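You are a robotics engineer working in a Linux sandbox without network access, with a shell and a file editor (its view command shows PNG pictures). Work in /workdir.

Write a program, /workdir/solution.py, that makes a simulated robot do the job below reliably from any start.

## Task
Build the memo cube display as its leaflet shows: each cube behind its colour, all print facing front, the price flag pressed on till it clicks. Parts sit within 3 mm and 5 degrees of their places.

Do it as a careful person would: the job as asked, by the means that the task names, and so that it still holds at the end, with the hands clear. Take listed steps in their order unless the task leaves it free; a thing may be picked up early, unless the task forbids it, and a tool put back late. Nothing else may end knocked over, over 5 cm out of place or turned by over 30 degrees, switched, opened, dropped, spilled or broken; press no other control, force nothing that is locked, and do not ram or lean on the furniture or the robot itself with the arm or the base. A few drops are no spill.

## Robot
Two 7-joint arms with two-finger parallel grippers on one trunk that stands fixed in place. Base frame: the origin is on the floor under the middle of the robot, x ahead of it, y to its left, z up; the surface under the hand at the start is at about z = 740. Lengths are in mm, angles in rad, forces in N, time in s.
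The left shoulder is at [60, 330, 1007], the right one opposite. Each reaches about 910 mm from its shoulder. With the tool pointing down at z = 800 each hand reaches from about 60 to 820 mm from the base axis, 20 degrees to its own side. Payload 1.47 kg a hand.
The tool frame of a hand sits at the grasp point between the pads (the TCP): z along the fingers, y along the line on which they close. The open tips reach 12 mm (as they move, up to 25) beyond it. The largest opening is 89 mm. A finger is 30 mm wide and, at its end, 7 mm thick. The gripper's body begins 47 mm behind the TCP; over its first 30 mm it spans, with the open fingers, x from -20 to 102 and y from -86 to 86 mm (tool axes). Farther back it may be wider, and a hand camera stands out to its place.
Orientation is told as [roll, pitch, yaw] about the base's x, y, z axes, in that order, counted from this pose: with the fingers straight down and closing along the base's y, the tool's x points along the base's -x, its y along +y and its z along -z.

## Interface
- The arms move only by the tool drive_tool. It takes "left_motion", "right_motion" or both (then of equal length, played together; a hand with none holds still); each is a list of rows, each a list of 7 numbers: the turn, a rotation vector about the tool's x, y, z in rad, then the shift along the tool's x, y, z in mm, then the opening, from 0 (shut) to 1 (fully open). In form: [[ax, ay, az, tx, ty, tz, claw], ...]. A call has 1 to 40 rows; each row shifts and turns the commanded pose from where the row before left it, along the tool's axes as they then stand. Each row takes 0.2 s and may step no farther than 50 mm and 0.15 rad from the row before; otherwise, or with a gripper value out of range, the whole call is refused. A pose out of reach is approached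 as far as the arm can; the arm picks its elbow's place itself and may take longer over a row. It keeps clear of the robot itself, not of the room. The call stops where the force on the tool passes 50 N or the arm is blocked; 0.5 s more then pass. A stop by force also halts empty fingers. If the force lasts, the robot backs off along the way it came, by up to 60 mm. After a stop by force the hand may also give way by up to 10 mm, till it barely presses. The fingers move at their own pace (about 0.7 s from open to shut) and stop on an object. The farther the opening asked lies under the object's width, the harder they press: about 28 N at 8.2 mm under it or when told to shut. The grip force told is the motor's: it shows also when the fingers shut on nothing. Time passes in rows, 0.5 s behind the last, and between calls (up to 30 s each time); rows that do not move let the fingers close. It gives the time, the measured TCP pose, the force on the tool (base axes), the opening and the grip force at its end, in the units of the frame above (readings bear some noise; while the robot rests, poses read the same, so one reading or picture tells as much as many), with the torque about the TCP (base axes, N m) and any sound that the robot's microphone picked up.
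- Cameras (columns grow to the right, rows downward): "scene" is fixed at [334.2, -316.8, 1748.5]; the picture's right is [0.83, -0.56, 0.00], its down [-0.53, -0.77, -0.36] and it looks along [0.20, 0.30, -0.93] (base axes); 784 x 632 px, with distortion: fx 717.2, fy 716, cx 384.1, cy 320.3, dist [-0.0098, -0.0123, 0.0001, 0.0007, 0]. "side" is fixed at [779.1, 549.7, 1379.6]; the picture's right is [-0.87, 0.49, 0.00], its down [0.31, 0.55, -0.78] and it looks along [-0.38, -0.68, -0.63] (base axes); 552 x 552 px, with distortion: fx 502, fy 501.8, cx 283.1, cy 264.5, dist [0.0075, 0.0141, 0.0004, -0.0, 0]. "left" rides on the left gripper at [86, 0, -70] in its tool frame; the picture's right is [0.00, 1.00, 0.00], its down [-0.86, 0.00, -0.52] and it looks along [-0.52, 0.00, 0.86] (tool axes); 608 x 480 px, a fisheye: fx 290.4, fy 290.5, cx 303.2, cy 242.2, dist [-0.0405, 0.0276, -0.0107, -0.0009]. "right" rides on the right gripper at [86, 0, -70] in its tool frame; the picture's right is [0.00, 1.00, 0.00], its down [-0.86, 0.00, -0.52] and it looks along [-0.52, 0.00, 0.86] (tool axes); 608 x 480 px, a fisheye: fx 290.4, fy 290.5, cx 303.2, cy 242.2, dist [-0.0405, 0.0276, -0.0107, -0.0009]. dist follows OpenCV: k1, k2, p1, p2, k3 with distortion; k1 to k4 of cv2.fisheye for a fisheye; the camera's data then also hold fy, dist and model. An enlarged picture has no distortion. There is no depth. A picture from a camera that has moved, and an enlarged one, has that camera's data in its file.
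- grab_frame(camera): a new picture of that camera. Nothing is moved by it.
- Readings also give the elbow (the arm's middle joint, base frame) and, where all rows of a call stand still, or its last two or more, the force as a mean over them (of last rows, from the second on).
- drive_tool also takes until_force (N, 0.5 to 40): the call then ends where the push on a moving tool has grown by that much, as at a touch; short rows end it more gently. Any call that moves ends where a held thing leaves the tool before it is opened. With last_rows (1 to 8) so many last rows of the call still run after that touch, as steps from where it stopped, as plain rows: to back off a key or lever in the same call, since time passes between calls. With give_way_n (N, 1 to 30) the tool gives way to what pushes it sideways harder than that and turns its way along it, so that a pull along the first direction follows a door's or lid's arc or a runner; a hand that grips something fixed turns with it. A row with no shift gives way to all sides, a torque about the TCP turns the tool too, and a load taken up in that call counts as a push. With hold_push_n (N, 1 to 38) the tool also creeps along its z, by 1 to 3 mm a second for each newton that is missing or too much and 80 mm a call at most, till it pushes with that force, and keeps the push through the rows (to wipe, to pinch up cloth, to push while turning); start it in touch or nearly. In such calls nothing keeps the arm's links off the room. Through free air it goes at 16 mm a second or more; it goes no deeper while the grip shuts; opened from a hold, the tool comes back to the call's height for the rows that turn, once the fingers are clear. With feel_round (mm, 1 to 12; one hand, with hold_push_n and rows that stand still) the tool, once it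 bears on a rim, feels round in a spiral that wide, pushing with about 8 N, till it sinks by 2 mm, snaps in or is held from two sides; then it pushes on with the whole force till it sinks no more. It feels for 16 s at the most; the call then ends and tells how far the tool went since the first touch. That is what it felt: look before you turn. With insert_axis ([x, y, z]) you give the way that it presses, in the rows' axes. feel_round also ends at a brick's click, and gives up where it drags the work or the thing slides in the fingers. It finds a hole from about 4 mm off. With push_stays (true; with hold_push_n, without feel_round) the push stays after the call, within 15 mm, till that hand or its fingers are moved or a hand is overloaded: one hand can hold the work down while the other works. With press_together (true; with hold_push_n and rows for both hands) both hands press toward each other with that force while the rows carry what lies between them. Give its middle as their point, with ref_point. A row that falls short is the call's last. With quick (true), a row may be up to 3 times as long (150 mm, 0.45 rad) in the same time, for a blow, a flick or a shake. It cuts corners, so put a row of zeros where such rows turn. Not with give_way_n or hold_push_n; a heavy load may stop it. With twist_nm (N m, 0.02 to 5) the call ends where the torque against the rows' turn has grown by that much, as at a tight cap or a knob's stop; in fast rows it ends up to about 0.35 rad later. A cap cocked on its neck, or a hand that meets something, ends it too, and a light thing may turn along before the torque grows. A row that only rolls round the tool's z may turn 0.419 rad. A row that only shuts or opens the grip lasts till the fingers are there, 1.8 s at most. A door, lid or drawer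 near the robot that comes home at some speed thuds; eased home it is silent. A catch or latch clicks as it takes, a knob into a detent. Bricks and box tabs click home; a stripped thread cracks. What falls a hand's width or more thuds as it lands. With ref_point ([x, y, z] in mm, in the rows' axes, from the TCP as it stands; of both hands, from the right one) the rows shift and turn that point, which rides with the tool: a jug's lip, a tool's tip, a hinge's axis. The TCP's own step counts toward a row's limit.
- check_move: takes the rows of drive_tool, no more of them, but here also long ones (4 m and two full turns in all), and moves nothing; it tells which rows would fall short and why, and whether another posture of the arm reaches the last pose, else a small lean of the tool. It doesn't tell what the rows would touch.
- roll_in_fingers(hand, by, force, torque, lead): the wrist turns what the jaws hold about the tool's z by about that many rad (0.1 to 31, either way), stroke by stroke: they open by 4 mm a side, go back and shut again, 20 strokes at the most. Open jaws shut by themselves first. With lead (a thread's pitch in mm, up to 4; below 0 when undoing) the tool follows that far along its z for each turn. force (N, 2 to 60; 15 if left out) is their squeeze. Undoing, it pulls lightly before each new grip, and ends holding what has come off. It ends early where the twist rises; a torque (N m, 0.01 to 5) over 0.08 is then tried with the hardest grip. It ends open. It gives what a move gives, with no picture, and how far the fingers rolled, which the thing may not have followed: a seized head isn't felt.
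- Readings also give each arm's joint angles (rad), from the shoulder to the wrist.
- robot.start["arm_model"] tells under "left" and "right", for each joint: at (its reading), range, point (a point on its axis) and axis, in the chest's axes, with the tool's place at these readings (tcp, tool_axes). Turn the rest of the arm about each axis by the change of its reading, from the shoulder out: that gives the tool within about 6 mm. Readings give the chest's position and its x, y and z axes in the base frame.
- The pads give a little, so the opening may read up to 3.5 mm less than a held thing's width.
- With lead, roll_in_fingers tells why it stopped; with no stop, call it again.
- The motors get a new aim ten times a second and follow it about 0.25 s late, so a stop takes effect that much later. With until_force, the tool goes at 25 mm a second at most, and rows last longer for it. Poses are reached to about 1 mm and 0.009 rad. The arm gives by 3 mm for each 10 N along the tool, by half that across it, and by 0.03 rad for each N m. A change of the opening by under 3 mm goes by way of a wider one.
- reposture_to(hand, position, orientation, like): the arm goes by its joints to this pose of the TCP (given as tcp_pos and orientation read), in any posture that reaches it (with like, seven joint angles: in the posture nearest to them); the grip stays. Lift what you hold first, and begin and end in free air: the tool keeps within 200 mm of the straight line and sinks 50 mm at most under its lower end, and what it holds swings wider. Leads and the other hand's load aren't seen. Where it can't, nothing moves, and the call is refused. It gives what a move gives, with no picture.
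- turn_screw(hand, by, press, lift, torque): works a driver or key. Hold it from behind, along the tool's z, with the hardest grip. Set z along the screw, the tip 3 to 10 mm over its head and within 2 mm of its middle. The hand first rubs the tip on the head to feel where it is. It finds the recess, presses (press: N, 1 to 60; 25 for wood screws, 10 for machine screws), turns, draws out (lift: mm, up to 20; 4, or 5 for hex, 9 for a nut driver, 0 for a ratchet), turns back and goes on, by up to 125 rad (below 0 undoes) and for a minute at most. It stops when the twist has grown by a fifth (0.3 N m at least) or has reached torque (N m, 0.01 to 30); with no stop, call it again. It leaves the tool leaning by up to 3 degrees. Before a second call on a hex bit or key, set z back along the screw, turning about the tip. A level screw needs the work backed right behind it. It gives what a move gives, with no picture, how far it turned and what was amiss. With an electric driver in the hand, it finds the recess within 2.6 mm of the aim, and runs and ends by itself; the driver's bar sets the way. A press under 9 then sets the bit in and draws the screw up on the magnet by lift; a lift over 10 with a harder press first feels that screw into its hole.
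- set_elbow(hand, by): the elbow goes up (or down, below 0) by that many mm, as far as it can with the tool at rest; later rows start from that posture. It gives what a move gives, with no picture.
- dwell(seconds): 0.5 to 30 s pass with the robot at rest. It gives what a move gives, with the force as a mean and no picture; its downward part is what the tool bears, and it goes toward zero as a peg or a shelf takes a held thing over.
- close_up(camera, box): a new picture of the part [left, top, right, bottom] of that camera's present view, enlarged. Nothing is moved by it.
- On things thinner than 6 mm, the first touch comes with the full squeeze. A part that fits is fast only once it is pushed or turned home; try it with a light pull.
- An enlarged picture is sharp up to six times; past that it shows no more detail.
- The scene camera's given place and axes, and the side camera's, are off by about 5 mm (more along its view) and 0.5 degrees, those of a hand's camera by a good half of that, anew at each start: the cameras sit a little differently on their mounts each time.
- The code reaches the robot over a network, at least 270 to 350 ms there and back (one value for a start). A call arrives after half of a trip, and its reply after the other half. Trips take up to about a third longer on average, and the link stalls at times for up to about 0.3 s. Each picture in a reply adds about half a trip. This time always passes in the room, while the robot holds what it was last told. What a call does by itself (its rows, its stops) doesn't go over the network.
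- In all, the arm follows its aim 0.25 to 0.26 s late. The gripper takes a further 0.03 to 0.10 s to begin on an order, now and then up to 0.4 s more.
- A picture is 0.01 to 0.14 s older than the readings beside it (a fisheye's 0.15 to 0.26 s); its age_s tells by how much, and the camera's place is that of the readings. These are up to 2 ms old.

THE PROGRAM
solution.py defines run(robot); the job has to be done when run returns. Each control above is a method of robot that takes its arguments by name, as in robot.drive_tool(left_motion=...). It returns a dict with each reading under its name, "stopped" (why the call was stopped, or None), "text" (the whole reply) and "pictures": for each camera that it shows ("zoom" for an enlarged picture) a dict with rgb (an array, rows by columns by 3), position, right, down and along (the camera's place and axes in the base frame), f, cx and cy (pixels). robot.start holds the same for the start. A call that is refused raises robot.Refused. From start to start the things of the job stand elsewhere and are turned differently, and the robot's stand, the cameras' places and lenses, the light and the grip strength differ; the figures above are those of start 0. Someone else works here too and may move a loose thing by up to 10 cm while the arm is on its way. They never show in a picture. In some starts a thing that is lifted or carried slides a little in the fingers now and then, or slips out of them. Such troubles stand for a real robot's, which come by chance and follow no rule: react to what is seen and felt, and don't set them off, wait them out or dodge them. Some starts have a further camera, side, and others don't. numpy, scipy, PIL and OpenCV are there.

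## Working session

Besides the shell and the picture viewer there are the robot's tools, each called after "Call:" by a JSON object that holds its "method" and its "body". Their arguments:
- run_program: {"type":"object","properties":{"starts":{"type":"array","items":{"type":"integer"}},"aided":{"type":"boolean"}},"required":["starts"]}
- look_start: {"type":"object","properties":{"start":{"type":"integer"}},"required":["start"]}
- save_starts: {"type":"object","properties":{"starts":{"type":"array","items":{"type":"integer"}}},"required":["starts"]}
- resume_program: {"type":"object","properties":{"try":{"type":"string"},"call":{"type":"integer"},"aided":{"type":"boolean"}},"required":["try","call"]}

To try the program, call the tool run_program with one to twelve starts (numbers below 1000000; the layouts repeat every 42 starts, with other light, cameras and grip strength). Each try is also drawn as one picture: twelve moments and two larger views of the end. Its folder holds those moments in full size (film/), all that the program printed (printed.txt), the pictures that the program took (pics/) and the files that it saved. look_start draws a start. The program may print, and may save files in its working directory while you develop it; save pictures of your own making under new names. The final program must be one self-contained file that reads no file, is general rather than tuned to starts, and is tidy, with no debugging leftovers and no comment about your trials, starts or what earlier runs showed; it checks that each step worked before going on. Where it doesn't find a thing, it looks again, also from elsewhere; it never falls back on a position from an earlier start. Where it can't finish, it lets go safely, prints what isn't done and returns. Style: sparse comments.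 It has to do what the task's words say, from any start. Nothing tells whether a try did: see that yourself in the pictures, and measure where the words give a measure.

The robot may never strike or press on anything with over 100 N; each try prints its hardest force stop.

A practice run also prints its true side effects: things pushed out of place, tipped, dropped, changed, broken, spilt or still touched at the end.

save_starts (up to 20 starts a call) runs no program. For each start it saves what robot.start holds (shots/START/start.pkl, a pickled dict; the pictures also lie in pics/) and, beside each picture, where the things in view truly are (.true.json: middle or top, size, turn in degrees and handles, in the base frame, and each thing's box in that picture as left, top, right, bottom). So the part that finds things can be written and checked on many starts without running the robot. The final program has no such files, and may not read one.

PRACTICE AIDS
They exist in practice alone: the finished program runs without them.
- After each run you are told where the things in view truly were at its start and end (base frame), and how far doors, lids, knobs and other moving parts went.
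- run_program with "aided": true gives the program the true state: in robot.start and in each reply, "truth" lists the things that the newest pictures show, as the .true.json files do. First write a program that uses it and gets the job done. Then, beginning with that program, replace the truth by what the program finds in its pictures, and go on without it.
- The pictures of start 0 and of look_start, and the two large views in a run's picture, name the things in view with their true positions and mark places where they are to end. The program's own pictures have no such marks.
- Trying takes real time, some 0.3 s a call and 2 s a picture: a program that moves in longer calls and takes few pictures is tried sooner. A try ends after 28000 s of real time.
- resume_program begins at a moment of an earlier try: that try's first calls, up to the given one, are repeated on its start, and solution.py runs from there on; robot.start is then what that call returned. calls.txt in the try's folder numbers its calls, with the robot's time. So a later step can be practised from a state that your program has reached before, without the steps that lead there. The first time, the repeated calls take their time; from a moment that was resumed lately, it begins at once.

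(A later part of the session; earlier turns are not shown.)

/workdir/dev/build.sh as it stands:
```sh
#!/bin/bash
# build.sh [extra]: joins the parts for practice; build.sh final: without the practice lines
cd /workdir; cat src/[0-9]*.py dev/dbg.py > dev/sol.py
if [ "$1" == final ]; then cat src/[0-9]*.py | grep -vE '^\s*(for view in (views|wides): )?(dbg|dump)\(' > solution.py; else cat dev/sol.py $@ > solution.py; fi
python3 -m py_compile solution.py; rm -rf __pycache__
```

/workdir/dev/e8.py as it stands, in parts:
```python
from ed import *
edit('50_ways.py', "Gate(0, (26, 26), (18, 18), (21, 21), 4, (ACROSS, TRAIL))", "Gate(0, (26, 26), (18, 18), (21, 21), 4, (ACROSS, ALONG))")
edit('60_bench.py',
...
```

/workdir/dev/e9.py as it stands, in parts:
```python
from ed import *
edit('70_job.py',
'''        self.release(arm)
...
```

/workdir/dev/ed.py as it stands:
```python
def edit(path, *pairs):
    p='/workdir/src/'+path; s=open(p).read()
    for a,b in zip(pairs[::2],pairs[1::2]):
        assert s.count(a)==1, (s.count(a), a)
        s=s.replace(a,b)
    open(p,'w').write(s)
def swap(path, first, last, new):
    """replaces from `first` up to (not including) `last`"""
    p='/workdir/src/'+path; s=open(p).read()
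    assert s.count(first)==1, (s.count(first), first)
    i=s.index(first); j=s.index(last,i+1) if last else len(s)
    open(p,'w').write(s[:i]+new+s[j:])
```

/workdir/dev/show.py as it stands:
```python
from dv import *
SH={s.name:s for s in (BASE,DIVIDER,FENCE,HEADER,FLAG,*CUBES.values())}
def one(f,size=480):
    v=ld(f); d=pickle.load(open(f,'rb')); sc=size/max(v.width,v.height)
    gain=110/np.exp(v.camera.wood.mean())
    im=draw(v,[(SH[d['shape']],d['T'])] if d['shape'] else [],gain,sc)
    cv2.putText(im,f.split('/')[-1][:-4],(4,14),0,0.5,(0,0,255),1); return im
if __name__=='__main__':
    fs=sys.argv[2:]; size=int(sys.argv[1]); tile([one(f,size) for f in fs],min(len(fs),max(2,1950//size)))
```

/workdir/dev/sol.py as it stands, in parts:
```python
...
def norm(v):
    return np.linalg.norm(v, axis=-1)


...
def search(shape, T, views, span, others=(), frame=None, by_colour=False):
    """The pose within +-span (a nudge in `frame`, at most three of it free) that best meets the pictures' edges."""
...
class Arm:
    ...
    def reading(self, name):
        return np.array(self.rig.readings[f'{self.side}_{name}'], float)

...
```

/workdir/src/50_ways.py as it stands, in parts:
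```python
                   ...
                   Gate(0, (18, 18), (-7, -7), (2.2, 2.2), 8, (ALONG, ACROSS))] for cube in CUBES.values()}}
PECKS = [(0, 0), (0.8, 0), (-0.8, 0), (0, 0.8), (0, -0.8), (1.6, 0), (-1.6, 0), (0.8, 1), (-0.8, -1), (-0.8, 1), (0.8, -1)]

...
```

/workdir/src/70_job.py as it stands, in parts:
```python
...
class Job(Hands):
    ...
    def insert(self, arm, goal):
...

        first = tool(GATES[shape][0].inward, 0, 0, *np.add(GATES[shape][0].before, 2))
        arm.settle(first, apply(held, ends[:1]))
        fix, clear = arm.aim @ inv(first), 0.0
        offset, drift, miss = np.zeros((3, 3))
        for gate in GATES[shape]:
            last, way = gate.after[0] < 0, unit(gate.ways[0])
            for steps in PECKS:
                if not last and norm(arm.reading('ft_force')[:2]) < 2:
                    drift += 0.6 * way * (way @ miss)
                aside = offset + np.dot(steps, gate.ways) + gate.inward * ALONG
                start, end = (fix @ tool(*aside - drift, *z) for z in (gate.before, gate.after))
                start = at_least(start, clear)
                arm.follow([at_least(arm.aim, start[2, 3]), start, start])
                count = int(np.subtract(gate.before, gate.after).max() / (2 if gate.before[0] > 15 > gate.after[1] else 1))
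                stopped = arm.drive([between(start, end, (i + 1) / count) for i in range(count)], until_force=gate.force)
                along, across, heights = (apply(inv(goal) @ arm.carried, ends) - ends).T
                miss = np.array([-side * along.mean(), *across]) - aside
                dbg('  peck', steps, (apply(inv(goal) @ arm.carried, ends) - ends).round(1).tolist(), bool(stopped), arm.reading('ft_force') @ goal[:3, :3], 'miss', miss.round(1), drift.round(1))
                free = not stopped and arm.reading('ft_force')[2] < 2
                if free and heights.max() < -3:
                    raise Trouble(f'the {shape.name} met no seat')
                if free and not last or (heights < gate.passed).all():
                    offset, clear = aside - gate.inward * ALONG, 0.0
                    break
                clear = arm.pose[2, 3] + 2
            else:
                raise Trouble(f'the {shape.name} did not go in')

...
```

```bash
cd /workdir/dev && python3 - <<'E'
from ed import *
edit('70_job.py', '''                if not last and norm(arm.reading('ft_force')[:2]) < 2:
                    drift += 0.6 * way * (way @ miss)
''', '''                if not last and norm(arm.reading('ft_force')[:2]) < 2:
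                    drift += 0.6 * (miss if np.abs(miss).max() > WIDE else way * (way @ miss))
''',
'''                if free and not last or (heights < gate.passed).all():
''', '''                if (free and not last or (heights < gate.passed).all()) and (last or np.abs(miss).max() < WIDE):
''')
edit('50_ways.py', '''PECKS = [''', '''WIDE = 2.3
PECKS = [''')
E
cd .. && dev/build.sh && grep -h "peck" runs/028_*/log.txt | python3 -c "
import sys,re,numpy as np
for l in sys.stdin:
    v=re.search(r'miss \[(.*?)\]',l)[1].split()
    if np.abs(list(map(float,v))).max()>2.3: print(l.strip()[:150])" | grep -v "^\[1[12][0-9]\].*True\|^\[13[0-9]\].*True"; dev/lg 028_start158 200 | grep -B8 -A3 "met something"| cut -c1-170
```

```text
[112]   peck (0, 0) [[6.3, 3.8, 20.4], [6.3, 3.2, 20.6]] False [ 1.52 -0.55 -0.1 ] miss [4.8 3.8 3.2] [0. 0. 0.]
[114]   peck (0, 0) [[4.6, 2.3, 6.3], [4.6, 1.7, 7.1]] False [ 4.13 -0.32  1.1 ] miss [4.6 2.3 1.7] [2.9 0.  0. ]
[192]   peck (0, 0) [[0.1, -4.2, 18.0], [-0.0, -5.9, 24.4]] True [0.21 0.37 0.7 ] miss [ 0.  -4.2 -5.9] [0.  0.  0.5]
[194]   peck (0.8, 0) [[-0.3, -6.1, 20.4], [-0.3, -4.1, 24.1]] True [0.1  1.17 0.7 ] miss [-0.3 -6.1 -4.9] [ 0.  0. -3.]
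[196]   peck (-0.8, 0) [[-0.4, -6.6, 23.3], [-0.4, -3.9, 24.2]] True [0.94 0.77 1.1 ] miss [-0.4 -6.6 -3.1] [ 0.  0. -6.]
[198]   peck (0, 0.8) [[0.5, -5.8, 20.7], [0.4, -0.4, 15.8]] False [-1.51  2.18  0.61] miss [-0.3 -5.8 -0.4] [ 0.   0.  -7.9]
[187]   peck (0, 0) [[-1.2, -3.1, 21.3], [-1.3, -2.1, 29.2]] False [0.09 0.11 2.5 ] miss [-1.2 -3.1 -2.1] [0. 0. 0.]
[151] base right 0.98 0.96 [ 0.42 -0.07  0.46] [ 0.03 -0.03  0.03]
[151] placed 0.9 [-0.31 -0.22  0.12] [-0.03  0.27 -0.02] err [-0.0, -0.3, 0.5] 0 tilt 0
[151] ==== fence 264
[158] facing fence [0.2 0.4]
[158] inspect fence 0.89 err [0.1, -0.1, -0.2] 0 tilt 0
[158] patches (0, 1, 2, 3) [[0.29, 1.12, 0.71, 0.9], [0.67, 0.19, 0.26, 0.63], [0.11, 0.73, 0.32, 0.69], [0.81, 1.05, 0.88, 0.29]]
[159] options [((178.4), 'r', [114.0, 0.0, 37.0], (3.0)), ((191.4), 'r', [111.0, 0.0, 37.0], (3.0)), ((201.9), 'r', [116.0, 0.0, 37.0], (3.0))]
[161] check 0.98 [ 0.7  -0.62  0.01] [-0.    0.    0.07]
[166] TROUBLE the right hand met something
[170] ==== fence 296
[178] facing fence [0.2  0.39]
[178] inspect fence 0.9 err [-0.1, 0.0, 0.7] 0 tilt 0
[178] patches (0, 1, 2, 3) [[0.29, 1.13, 0.72, 0.9], [0.67, 0.18, 0.26, 0.63], [0.13, 0.71, 0.3, 0.67], [0.79, 1.05, 0.87, 0.3]]
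[179] options [((177.9), 'r', [114.0, 0.0, 37.0], (3.0)), ((210.3), 'r', [111.0, 0.0, 37.0], (3.0)), ((211.0), 'r', [114.0, -0.0, 37.0], (3.0))]
[181] check 0.97 [ 0.06 -0.59  0.01] [-0.    0.    0.07]
[182] TROUBLE the right hand met something
[185] ==== fence 321
[193] facing fence [0.2  0.39]
[193] inspect fence 0.9 err [0.2, -0.4, 0.8] 0 tilt 0
```

```bash
cd /workdir && f=$(grep -l "miss \[ 0.  -4.2 -5.9\]" runs/028_*/log.txt); echo $f; sed -n '/^\[17[0-9]\] grip/,/==== yellow/p' $f | cut -c1-190; sed -n '/==== fence/,/==== yellow/p' runs/028_start158/log.txt | grep -v "  at \|settle\|patches\|facing" | cut -c1-190 | sed -n 1,50p; python3 dev/show.py 480 runs/028_start158/v158*inspect.pkl runs/028_start158/v161*check.pkl runs/028_start158/v181*check.pkl
```

```text
runs/028_start153/log.txt
[177] grip 2.6 21.9 [ 0.5  0.2 -0.2] [ 0.61  0.66 -0.95] [-0.04  0.21 -0.18]
[178] carry 885
[179]   at r [343.  52. 856.] 0.99 [ 2.36  1.04 -1.57  2.16  1.01  1.11  0.56]
[179] post 1.2 [ 530.  313. 1046.] -1.83 28
[180]   elbow -266 [-0.61 -0.59 -0.04  2.25 -0.03  1.48 -2.58]
[181]   at l [ 530.  313. 1046.] 1.14 [-0.91  0.13  0.79  1.73  0.33  1.5   1.14]
[182] base right 0.97 0.94 [-0.03 -0.24 -0.07] [-0.05  0.07  0.02]
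[183] base left 0.88 0.68 [-0.1   0.59  0.55] [ 0.01  0.01 -0.37]
[184] in hand 0.81 [ 1.2   0.51 -7.45] [ 0.12 -4.27  0.08] err [-0.4, -0.2, -0.1] 0 tilt 4
[184] facing fence [0.45 0.2 ]
[184] patches (0, 1, 2, 3) [[0.19, 1.02, 0.61, 0.88], [0.8, 0.04, 0.38, 0.78], [0.3, 0.54, 0.13, 0.7], [0.76, 0.92, 0.77, 0.16]]
[185]   settle [ 0.57  3.1  -2.3 ] [ 4.7  0.5 -5.7]
[186]   settle [-0.04  1.71  0.86] [-1.6 -4.   2.2]
[187]   settle [-0.13  1.3   0.71] [-0.1 -2.3  0.4]
[190]   peck (0, 0) [[0.6, 1.0, 16.6], [0.4, 0.9, 27.1]] False [0.45 0.64 0.1 ] miss [0.5 1.  0.9] [0. 0. 0.]
[192]   peck (0, 0) [[0.1, -4.2, 18.0], [-0.0, -5.9, 24.4]] True [0.21 0.37 0.7 ] miss [ 0.  -4.2 -5.9] [0.  0.  0.5]
[194]   peck (0.8, 0) [[-0.3, -6.1, 20.4], [-0.3, -4.1, 24.1]] True [0.1  1.17 0.7 ] miss [-0.3 -6.1 -4.9] [ 0.  0. -3.]
[196]   peck (-0.8, 0) [[-0.4, -6.6, 23.3], [-0.4, -3.9, 24.2]] True [0.94 0.77 1.1 ] miss [-0.4 -6.6 -3.1] [ 0.  0. -6.]
[198]   peck (0, 0.8) [[0.5, -5.8, 20.7], [0.4, -0.4, 15.8]] False [-1.51  2.18  0.61] miss [-0.3 -5.8 -0.4] [ 0.   0.  -7.9]
[199] base right 0.97 0.95 [-0.    0.17  0.1 ] [-0.06  0.07  0.02]
[200] base left 0.94 0.91 [-0.09  0.34  0.59] [ 0.15  0.04 -0.23]
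[201] in hand 0.57 [ 0.33  2.37 -0.73] [ 0.05 -0.34 -1.29] err [-0.1, 0.3, 0.2] 0 tilt 2
[201] ends [[-112.3, -1.1, 19.0], [113.7, -0.8, 15.7]]
[204]   elbow -225 [ 2.26  0.25 -1.24  2.27 -0.07  0.7   1.32]
[205]   at r [479.  16. 832.] 1.12 [ 1.4   0.57 -0.81  1.89  0.52  0.91  0.61]
[206] press -0.2 [-2.2 -0.8  4.2]
[208] base right 0.95 0.98 [-0.1   0.26 -0.09] [-0.05  0.02 -0.04]
[209] base left 0.91 0.83 [ 0.06 -0.08  0.74] [ 0.19  0.09 -0.08]
[209] placed 0.88 [0.12 0.71 0.3 ] [1.61 0.03 0.  ] err [-0.7, -1.4, 0.1] 0 tilt 0
[209] ==== yellow cube 375
[151] ==== fence 264
[158] inspect fence 0.89 err [0.1, -0.1, -0.2] 0 tilt 0
[158]   neighbour header 0.85 err [0.3, 0.4, 0.7] 0 tilt 2
[159] options [((178.4), 'r', [114.0, 0.0, 37.0], (3.0)), ((191.4), 'r', [111.0, 0.0, 37.0], (3.0)), ((201.9), 'r', [116.0, 0.0, 37.0], (3.0))]
[161] check 0.98 [ 0.7  -0.62  0.01] [-0.    0.    0.07]
[166] TROUBLE the right hand met something
[169]   elbow -91 [-0.69 -0.35  0.71  2.56  0.37  0.69 -0.27]
[170] ==== fence 296
[172] survey scene fence 0.76 0.94 err [-0.2, -0.0, -0.0] -180 tilt 0
[178] inspect fence 0.9 err [-0.1, 0.0, 0.7] 0 tilt 0
[178]   neighbour header 0.78 err [-0.1, 0.3, 1.3] 0 tilt 4
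[179] options [((177.9), 'r', [114.0, 0.0, 37.0], (3.0)), ((210.3), 'r', [111.0, 0.0, 37.0], (3.0)), ((211.0), 'r', [114.0, -0.0, 37.0], (3.0))]
[181] check 0.97 [ 0.06 -0.59  0.01] [-0.    0.    0.07]
[182] TROUBLE the right hand met something
[185] ==== fence 321
[187] survey scene fence 0.78 0.93 err [-0.1, -0.0, -0.0] -180 tilt 0
[193] inspect fence 0.9 err [0.2, -0.4, 0.8] 0 tilt 0
[193]   neighbour header 0.78 err [0.6, 0.2, 1.2] 0 tilt 4
[194] options [((221.1), 'r', [114.0, -0.0, 37.0], (3.0)), ((223.5), 'r', [114.0, 0.0, 37.0], (3.0)), ((230.7), 'r', [28.0, 0.0, 39.0], (3.0))]
[196] check 0.7 [ 0.18  0.52 -0.07] [-0.03 -0.05 -0.22]
[203] check 0.61 [ 0.19 -0.11 -0.08] [-0.01  0.03  0.16]
[204] grip 2.8 25.0 [ 0.4 -0.5  0.7] [-0.04  0.9  -0.06] [0.23 0.33 0.17]
[205] carry 886
[206] post 1.2 [337. 221. 991.] -1.31 34
[208] base right 0.98 0.94 [-0.05  0.32  0.17] [-0.04 -0.04 -0.07]
[209] base left 0.76 0.68 [ 0.44 -0.32 -0.07] [-0.    0.04 -0.15]
[210] in hand 0.69 [  2.84   0.32 -13.59] [ 0.09 -6.83 -0.14] err [0.5, 0.2, 0.7] 0 tilt 7
[216]   peck (0, 0) [[-0.9, -0.1, 19.2], [-0.6, 0.9, 29.4]] False [ 0.03 -0.63 -0.9 ] miss [ 0.8 -0.1  0.9] [0. 0. 0.]
[218]   peck (0, 0) [[-0.4, 0.2, 15.3], [-0.3, 0.7, 21.1]] False [1.78 0.03 1.19] miss [0.3 0.2 0.7] [0.  0.  0.6]
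[219] base right 0.95 0.86 [-0.27 -0.15  0.12] [0.01 0.05 0.16]
[220] base left 0.93 0.93 [ 0.6  -0.14  0.07] [ 0.09  0.1  -0.13]
[221] in hand 0.66 [-0.74  0.52 -0.4 ] [ 0.21 -0.14 -0.06] err [0.6, -0.2, -0.2] 0 tilt 2
[221] ends [[-113.9, 1.8, 20.2], [112.0, 0.4, 15.2]]
[225] press -0.0 [-0.2 -0.2  2.5]
[227] base right 0.95 0.99 [ 0.72 -0.21  0.13] [-0.03  0.03 -0.05]
[228] base left 0.88 0.84 [-0.19 -0.09  0.03] [ 0.09  0.06 -0.08]
[228] placed 0.83 [0.19 0.39 0.37] [ 2.03 -0.05 -0.06] err [-0.2, -0.4, 0.6] 0 tilt 0
[228] ==== yellow cube 395
```

View /workdir/out/a.png

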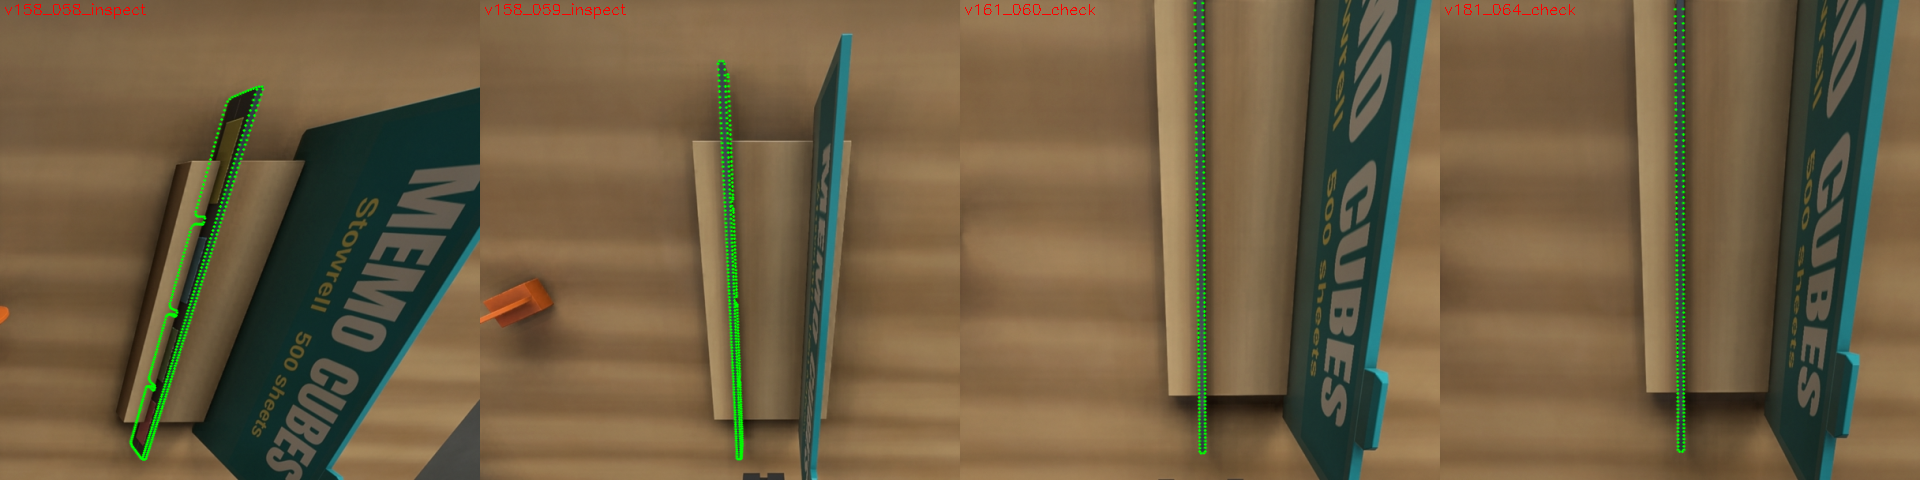

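```bash
cd /workdir && cat > dev/t23.py <<'E'
import glob,re,sys,numpy as np
np.set_printoptions(precision=2,suppress=True,linewidth=170)
rows=[]
for f in sorted(glob.glob(f'/workdir/runs/{sys.argv[1]}/log.txt')):
    S=[];name=None;k=0;yaw=None
    for l in open(f):
        if m:=re.search(r'cal right \[.*?\] \[(.*?)\]',l):
            from scipy.spatial.transform import Rotation
            R=Rotation.from_rotvec(np.radians(list(map(float,m[1].split())))).as_matrix(); yaw=np.arctan2(R[1,0],R[0,0])
        if m:=re.search(r'==== (.*) \d+',l): name=m[1].split()[-1]
        if 'in hand' in l: S=[];k=0;row=None
        if m:=re.search(r'settle \[(.*?)\] \[(.*?)\]',l): S.append((np.array(list(map(float,m[1].split()))),np.array(list(map(float,m[2].split())))))
        if (m:=re.search(r'peck \((.*?)\) (\[\[.*?\]\]) (\w+)',l)) and S:
            if m[1]!='0, 0': k=9
            if k>1: continue
            e=np.array(eval(m[2]))[0,:2]
            if k==0:
                e[0]-={'divider':1.5,'header':2*np.sign(e[0])}.get(name,0)
            a=yaw-(np.pi/2 if name=='divider' else 0)
            w=np.array([[np.cos(a),-np.sin(a)],[np.sin(a),np.cos(a)]])@e
            fix=sum(g*s[:2]*(np.linalg.norm(s)>=0.8 or np.linalg.norm(t)>=9) for g,(s,t) in zip((.8,.5,.3),S))
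            rows.append((k,*S[0][0][:2],*fix,*S[-1][0][:2],*w,m[3]=='True')); k+=1
r=np.array(rows,float)
for k in (0,1):
    q=r[r[:,0]==k]
    print('gate',k,len(q))
    for i,ax in enumerate('xy'):
        first,fix,last,w=q[:,1+i],q[:,3+i],q[:,5+i],q[:,7+i]
        print(ax,'sd first',first.std().round(2),'sd fix',fix.std().round(2),'mean,sd miss',w.mean().round(2),w.std().round(2),'slope',np.polyfit(fix,w,1))
        for lo,hi in ((0,.5),(.5,1),(1,2),(2,3),(3,9)):
            s=(abs(fix)>=lo)&(abs(fix)<hi)
            if s.any(): print('   |fix|',lo,hi,s.sum(),'signed miss',np.percentile((w*np.sign(fix+1e-9))[s],[5,25,50,75,95]))
E
python3 dev/t23.py '02[0-7]_*'
```

```text
gate 0 616
x sd first 1.45 sd fix 1.27 mean,sd miss 0.04 0.64 slope [0.07 0.04]
   |fix| 0 0.5 197 signed miss [-0.83 -0.39  0.    0.4   0.97]
   |fix| 0.5 1 169 signed miss [-1.05 -0.38  0.04  0.38  1.  ]
   |fix| 1 2 177 signed miss [-0.94 -0.19  0.18  0.55  1.2 ]
   |fix| 2 3 62 signed miss [-0.82 -0.23  0.1   0.51  1.  ]
   |fix| 3 9 11 signed miss [-0.72 -0.31  0.23  0.39  0.98]
y sd first 1.38 sd fix 1.21 mean,sd miss 0.01 0.71 slope [ 0.13 -0.01]
   |fix| 0 0.5 217 signed miss [-1.05 -0.38 -0.07  0.39  1.09]
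   |fix| 0.5 1 167 signed miss [-0.99 -0.34  0.07  0.42  1.05]
   |fix| 1 2 167 signed miss [-0.81 -0.22  0.11  0.5   1.47]
   |fix| 2 3 49 signed miss [-1.2  -0.43  0.13  0.71  1.75]
   |fix| 3 9 16 signed miss [-0.37 -0.01  0.37  0.93  2.38]
gate 1 502
x sd first 1.45 sd fix 1.29 mean,sd miss -0.02 0.57 slope [ 0.05 -0.02]
   |fix| 0 0.5 158 signed miss [-1.   -0.45  0.03  0.37  0.99]
   |fix| 0.5 1 137 signed miss [-0.85 -0.38 -0.05  0.31  0.85]
   |fix| 1 2 144 signed miss [-0.72 -0.2   0.05  0.51  1.  ]
   |fix| 2 3 54 signed miss [-0.58 -0.11  0.13  0.52  0.95]
   |fix| 3 9 9 signed miss [-1.08 -0.66 -0.38  0.38  0.75]
y sd first 1.41 sd fix 1.25 mean,sd miss -0.0 0.63 slope [ 0.11 -0.02]
   |fix| 0 0.5 174 signed miss [-0.85 -0.36 -0.05  0.28  0.91]
   |fix| 0.5 1 131 signed miss [-0.91 -0.33  0.07  0.42  0.88]
   |fix| 1 2 138 signed miss [-0.72 -0.29  0.09  0.49  1.27]
   |fix| 2 3 44 signed miss [-0.66 -0.02  0.34  0.69  1.05]
   |fix| 3 9 15 signed miss [-0.78 -0.12  0.37  1.18  1.74]
```

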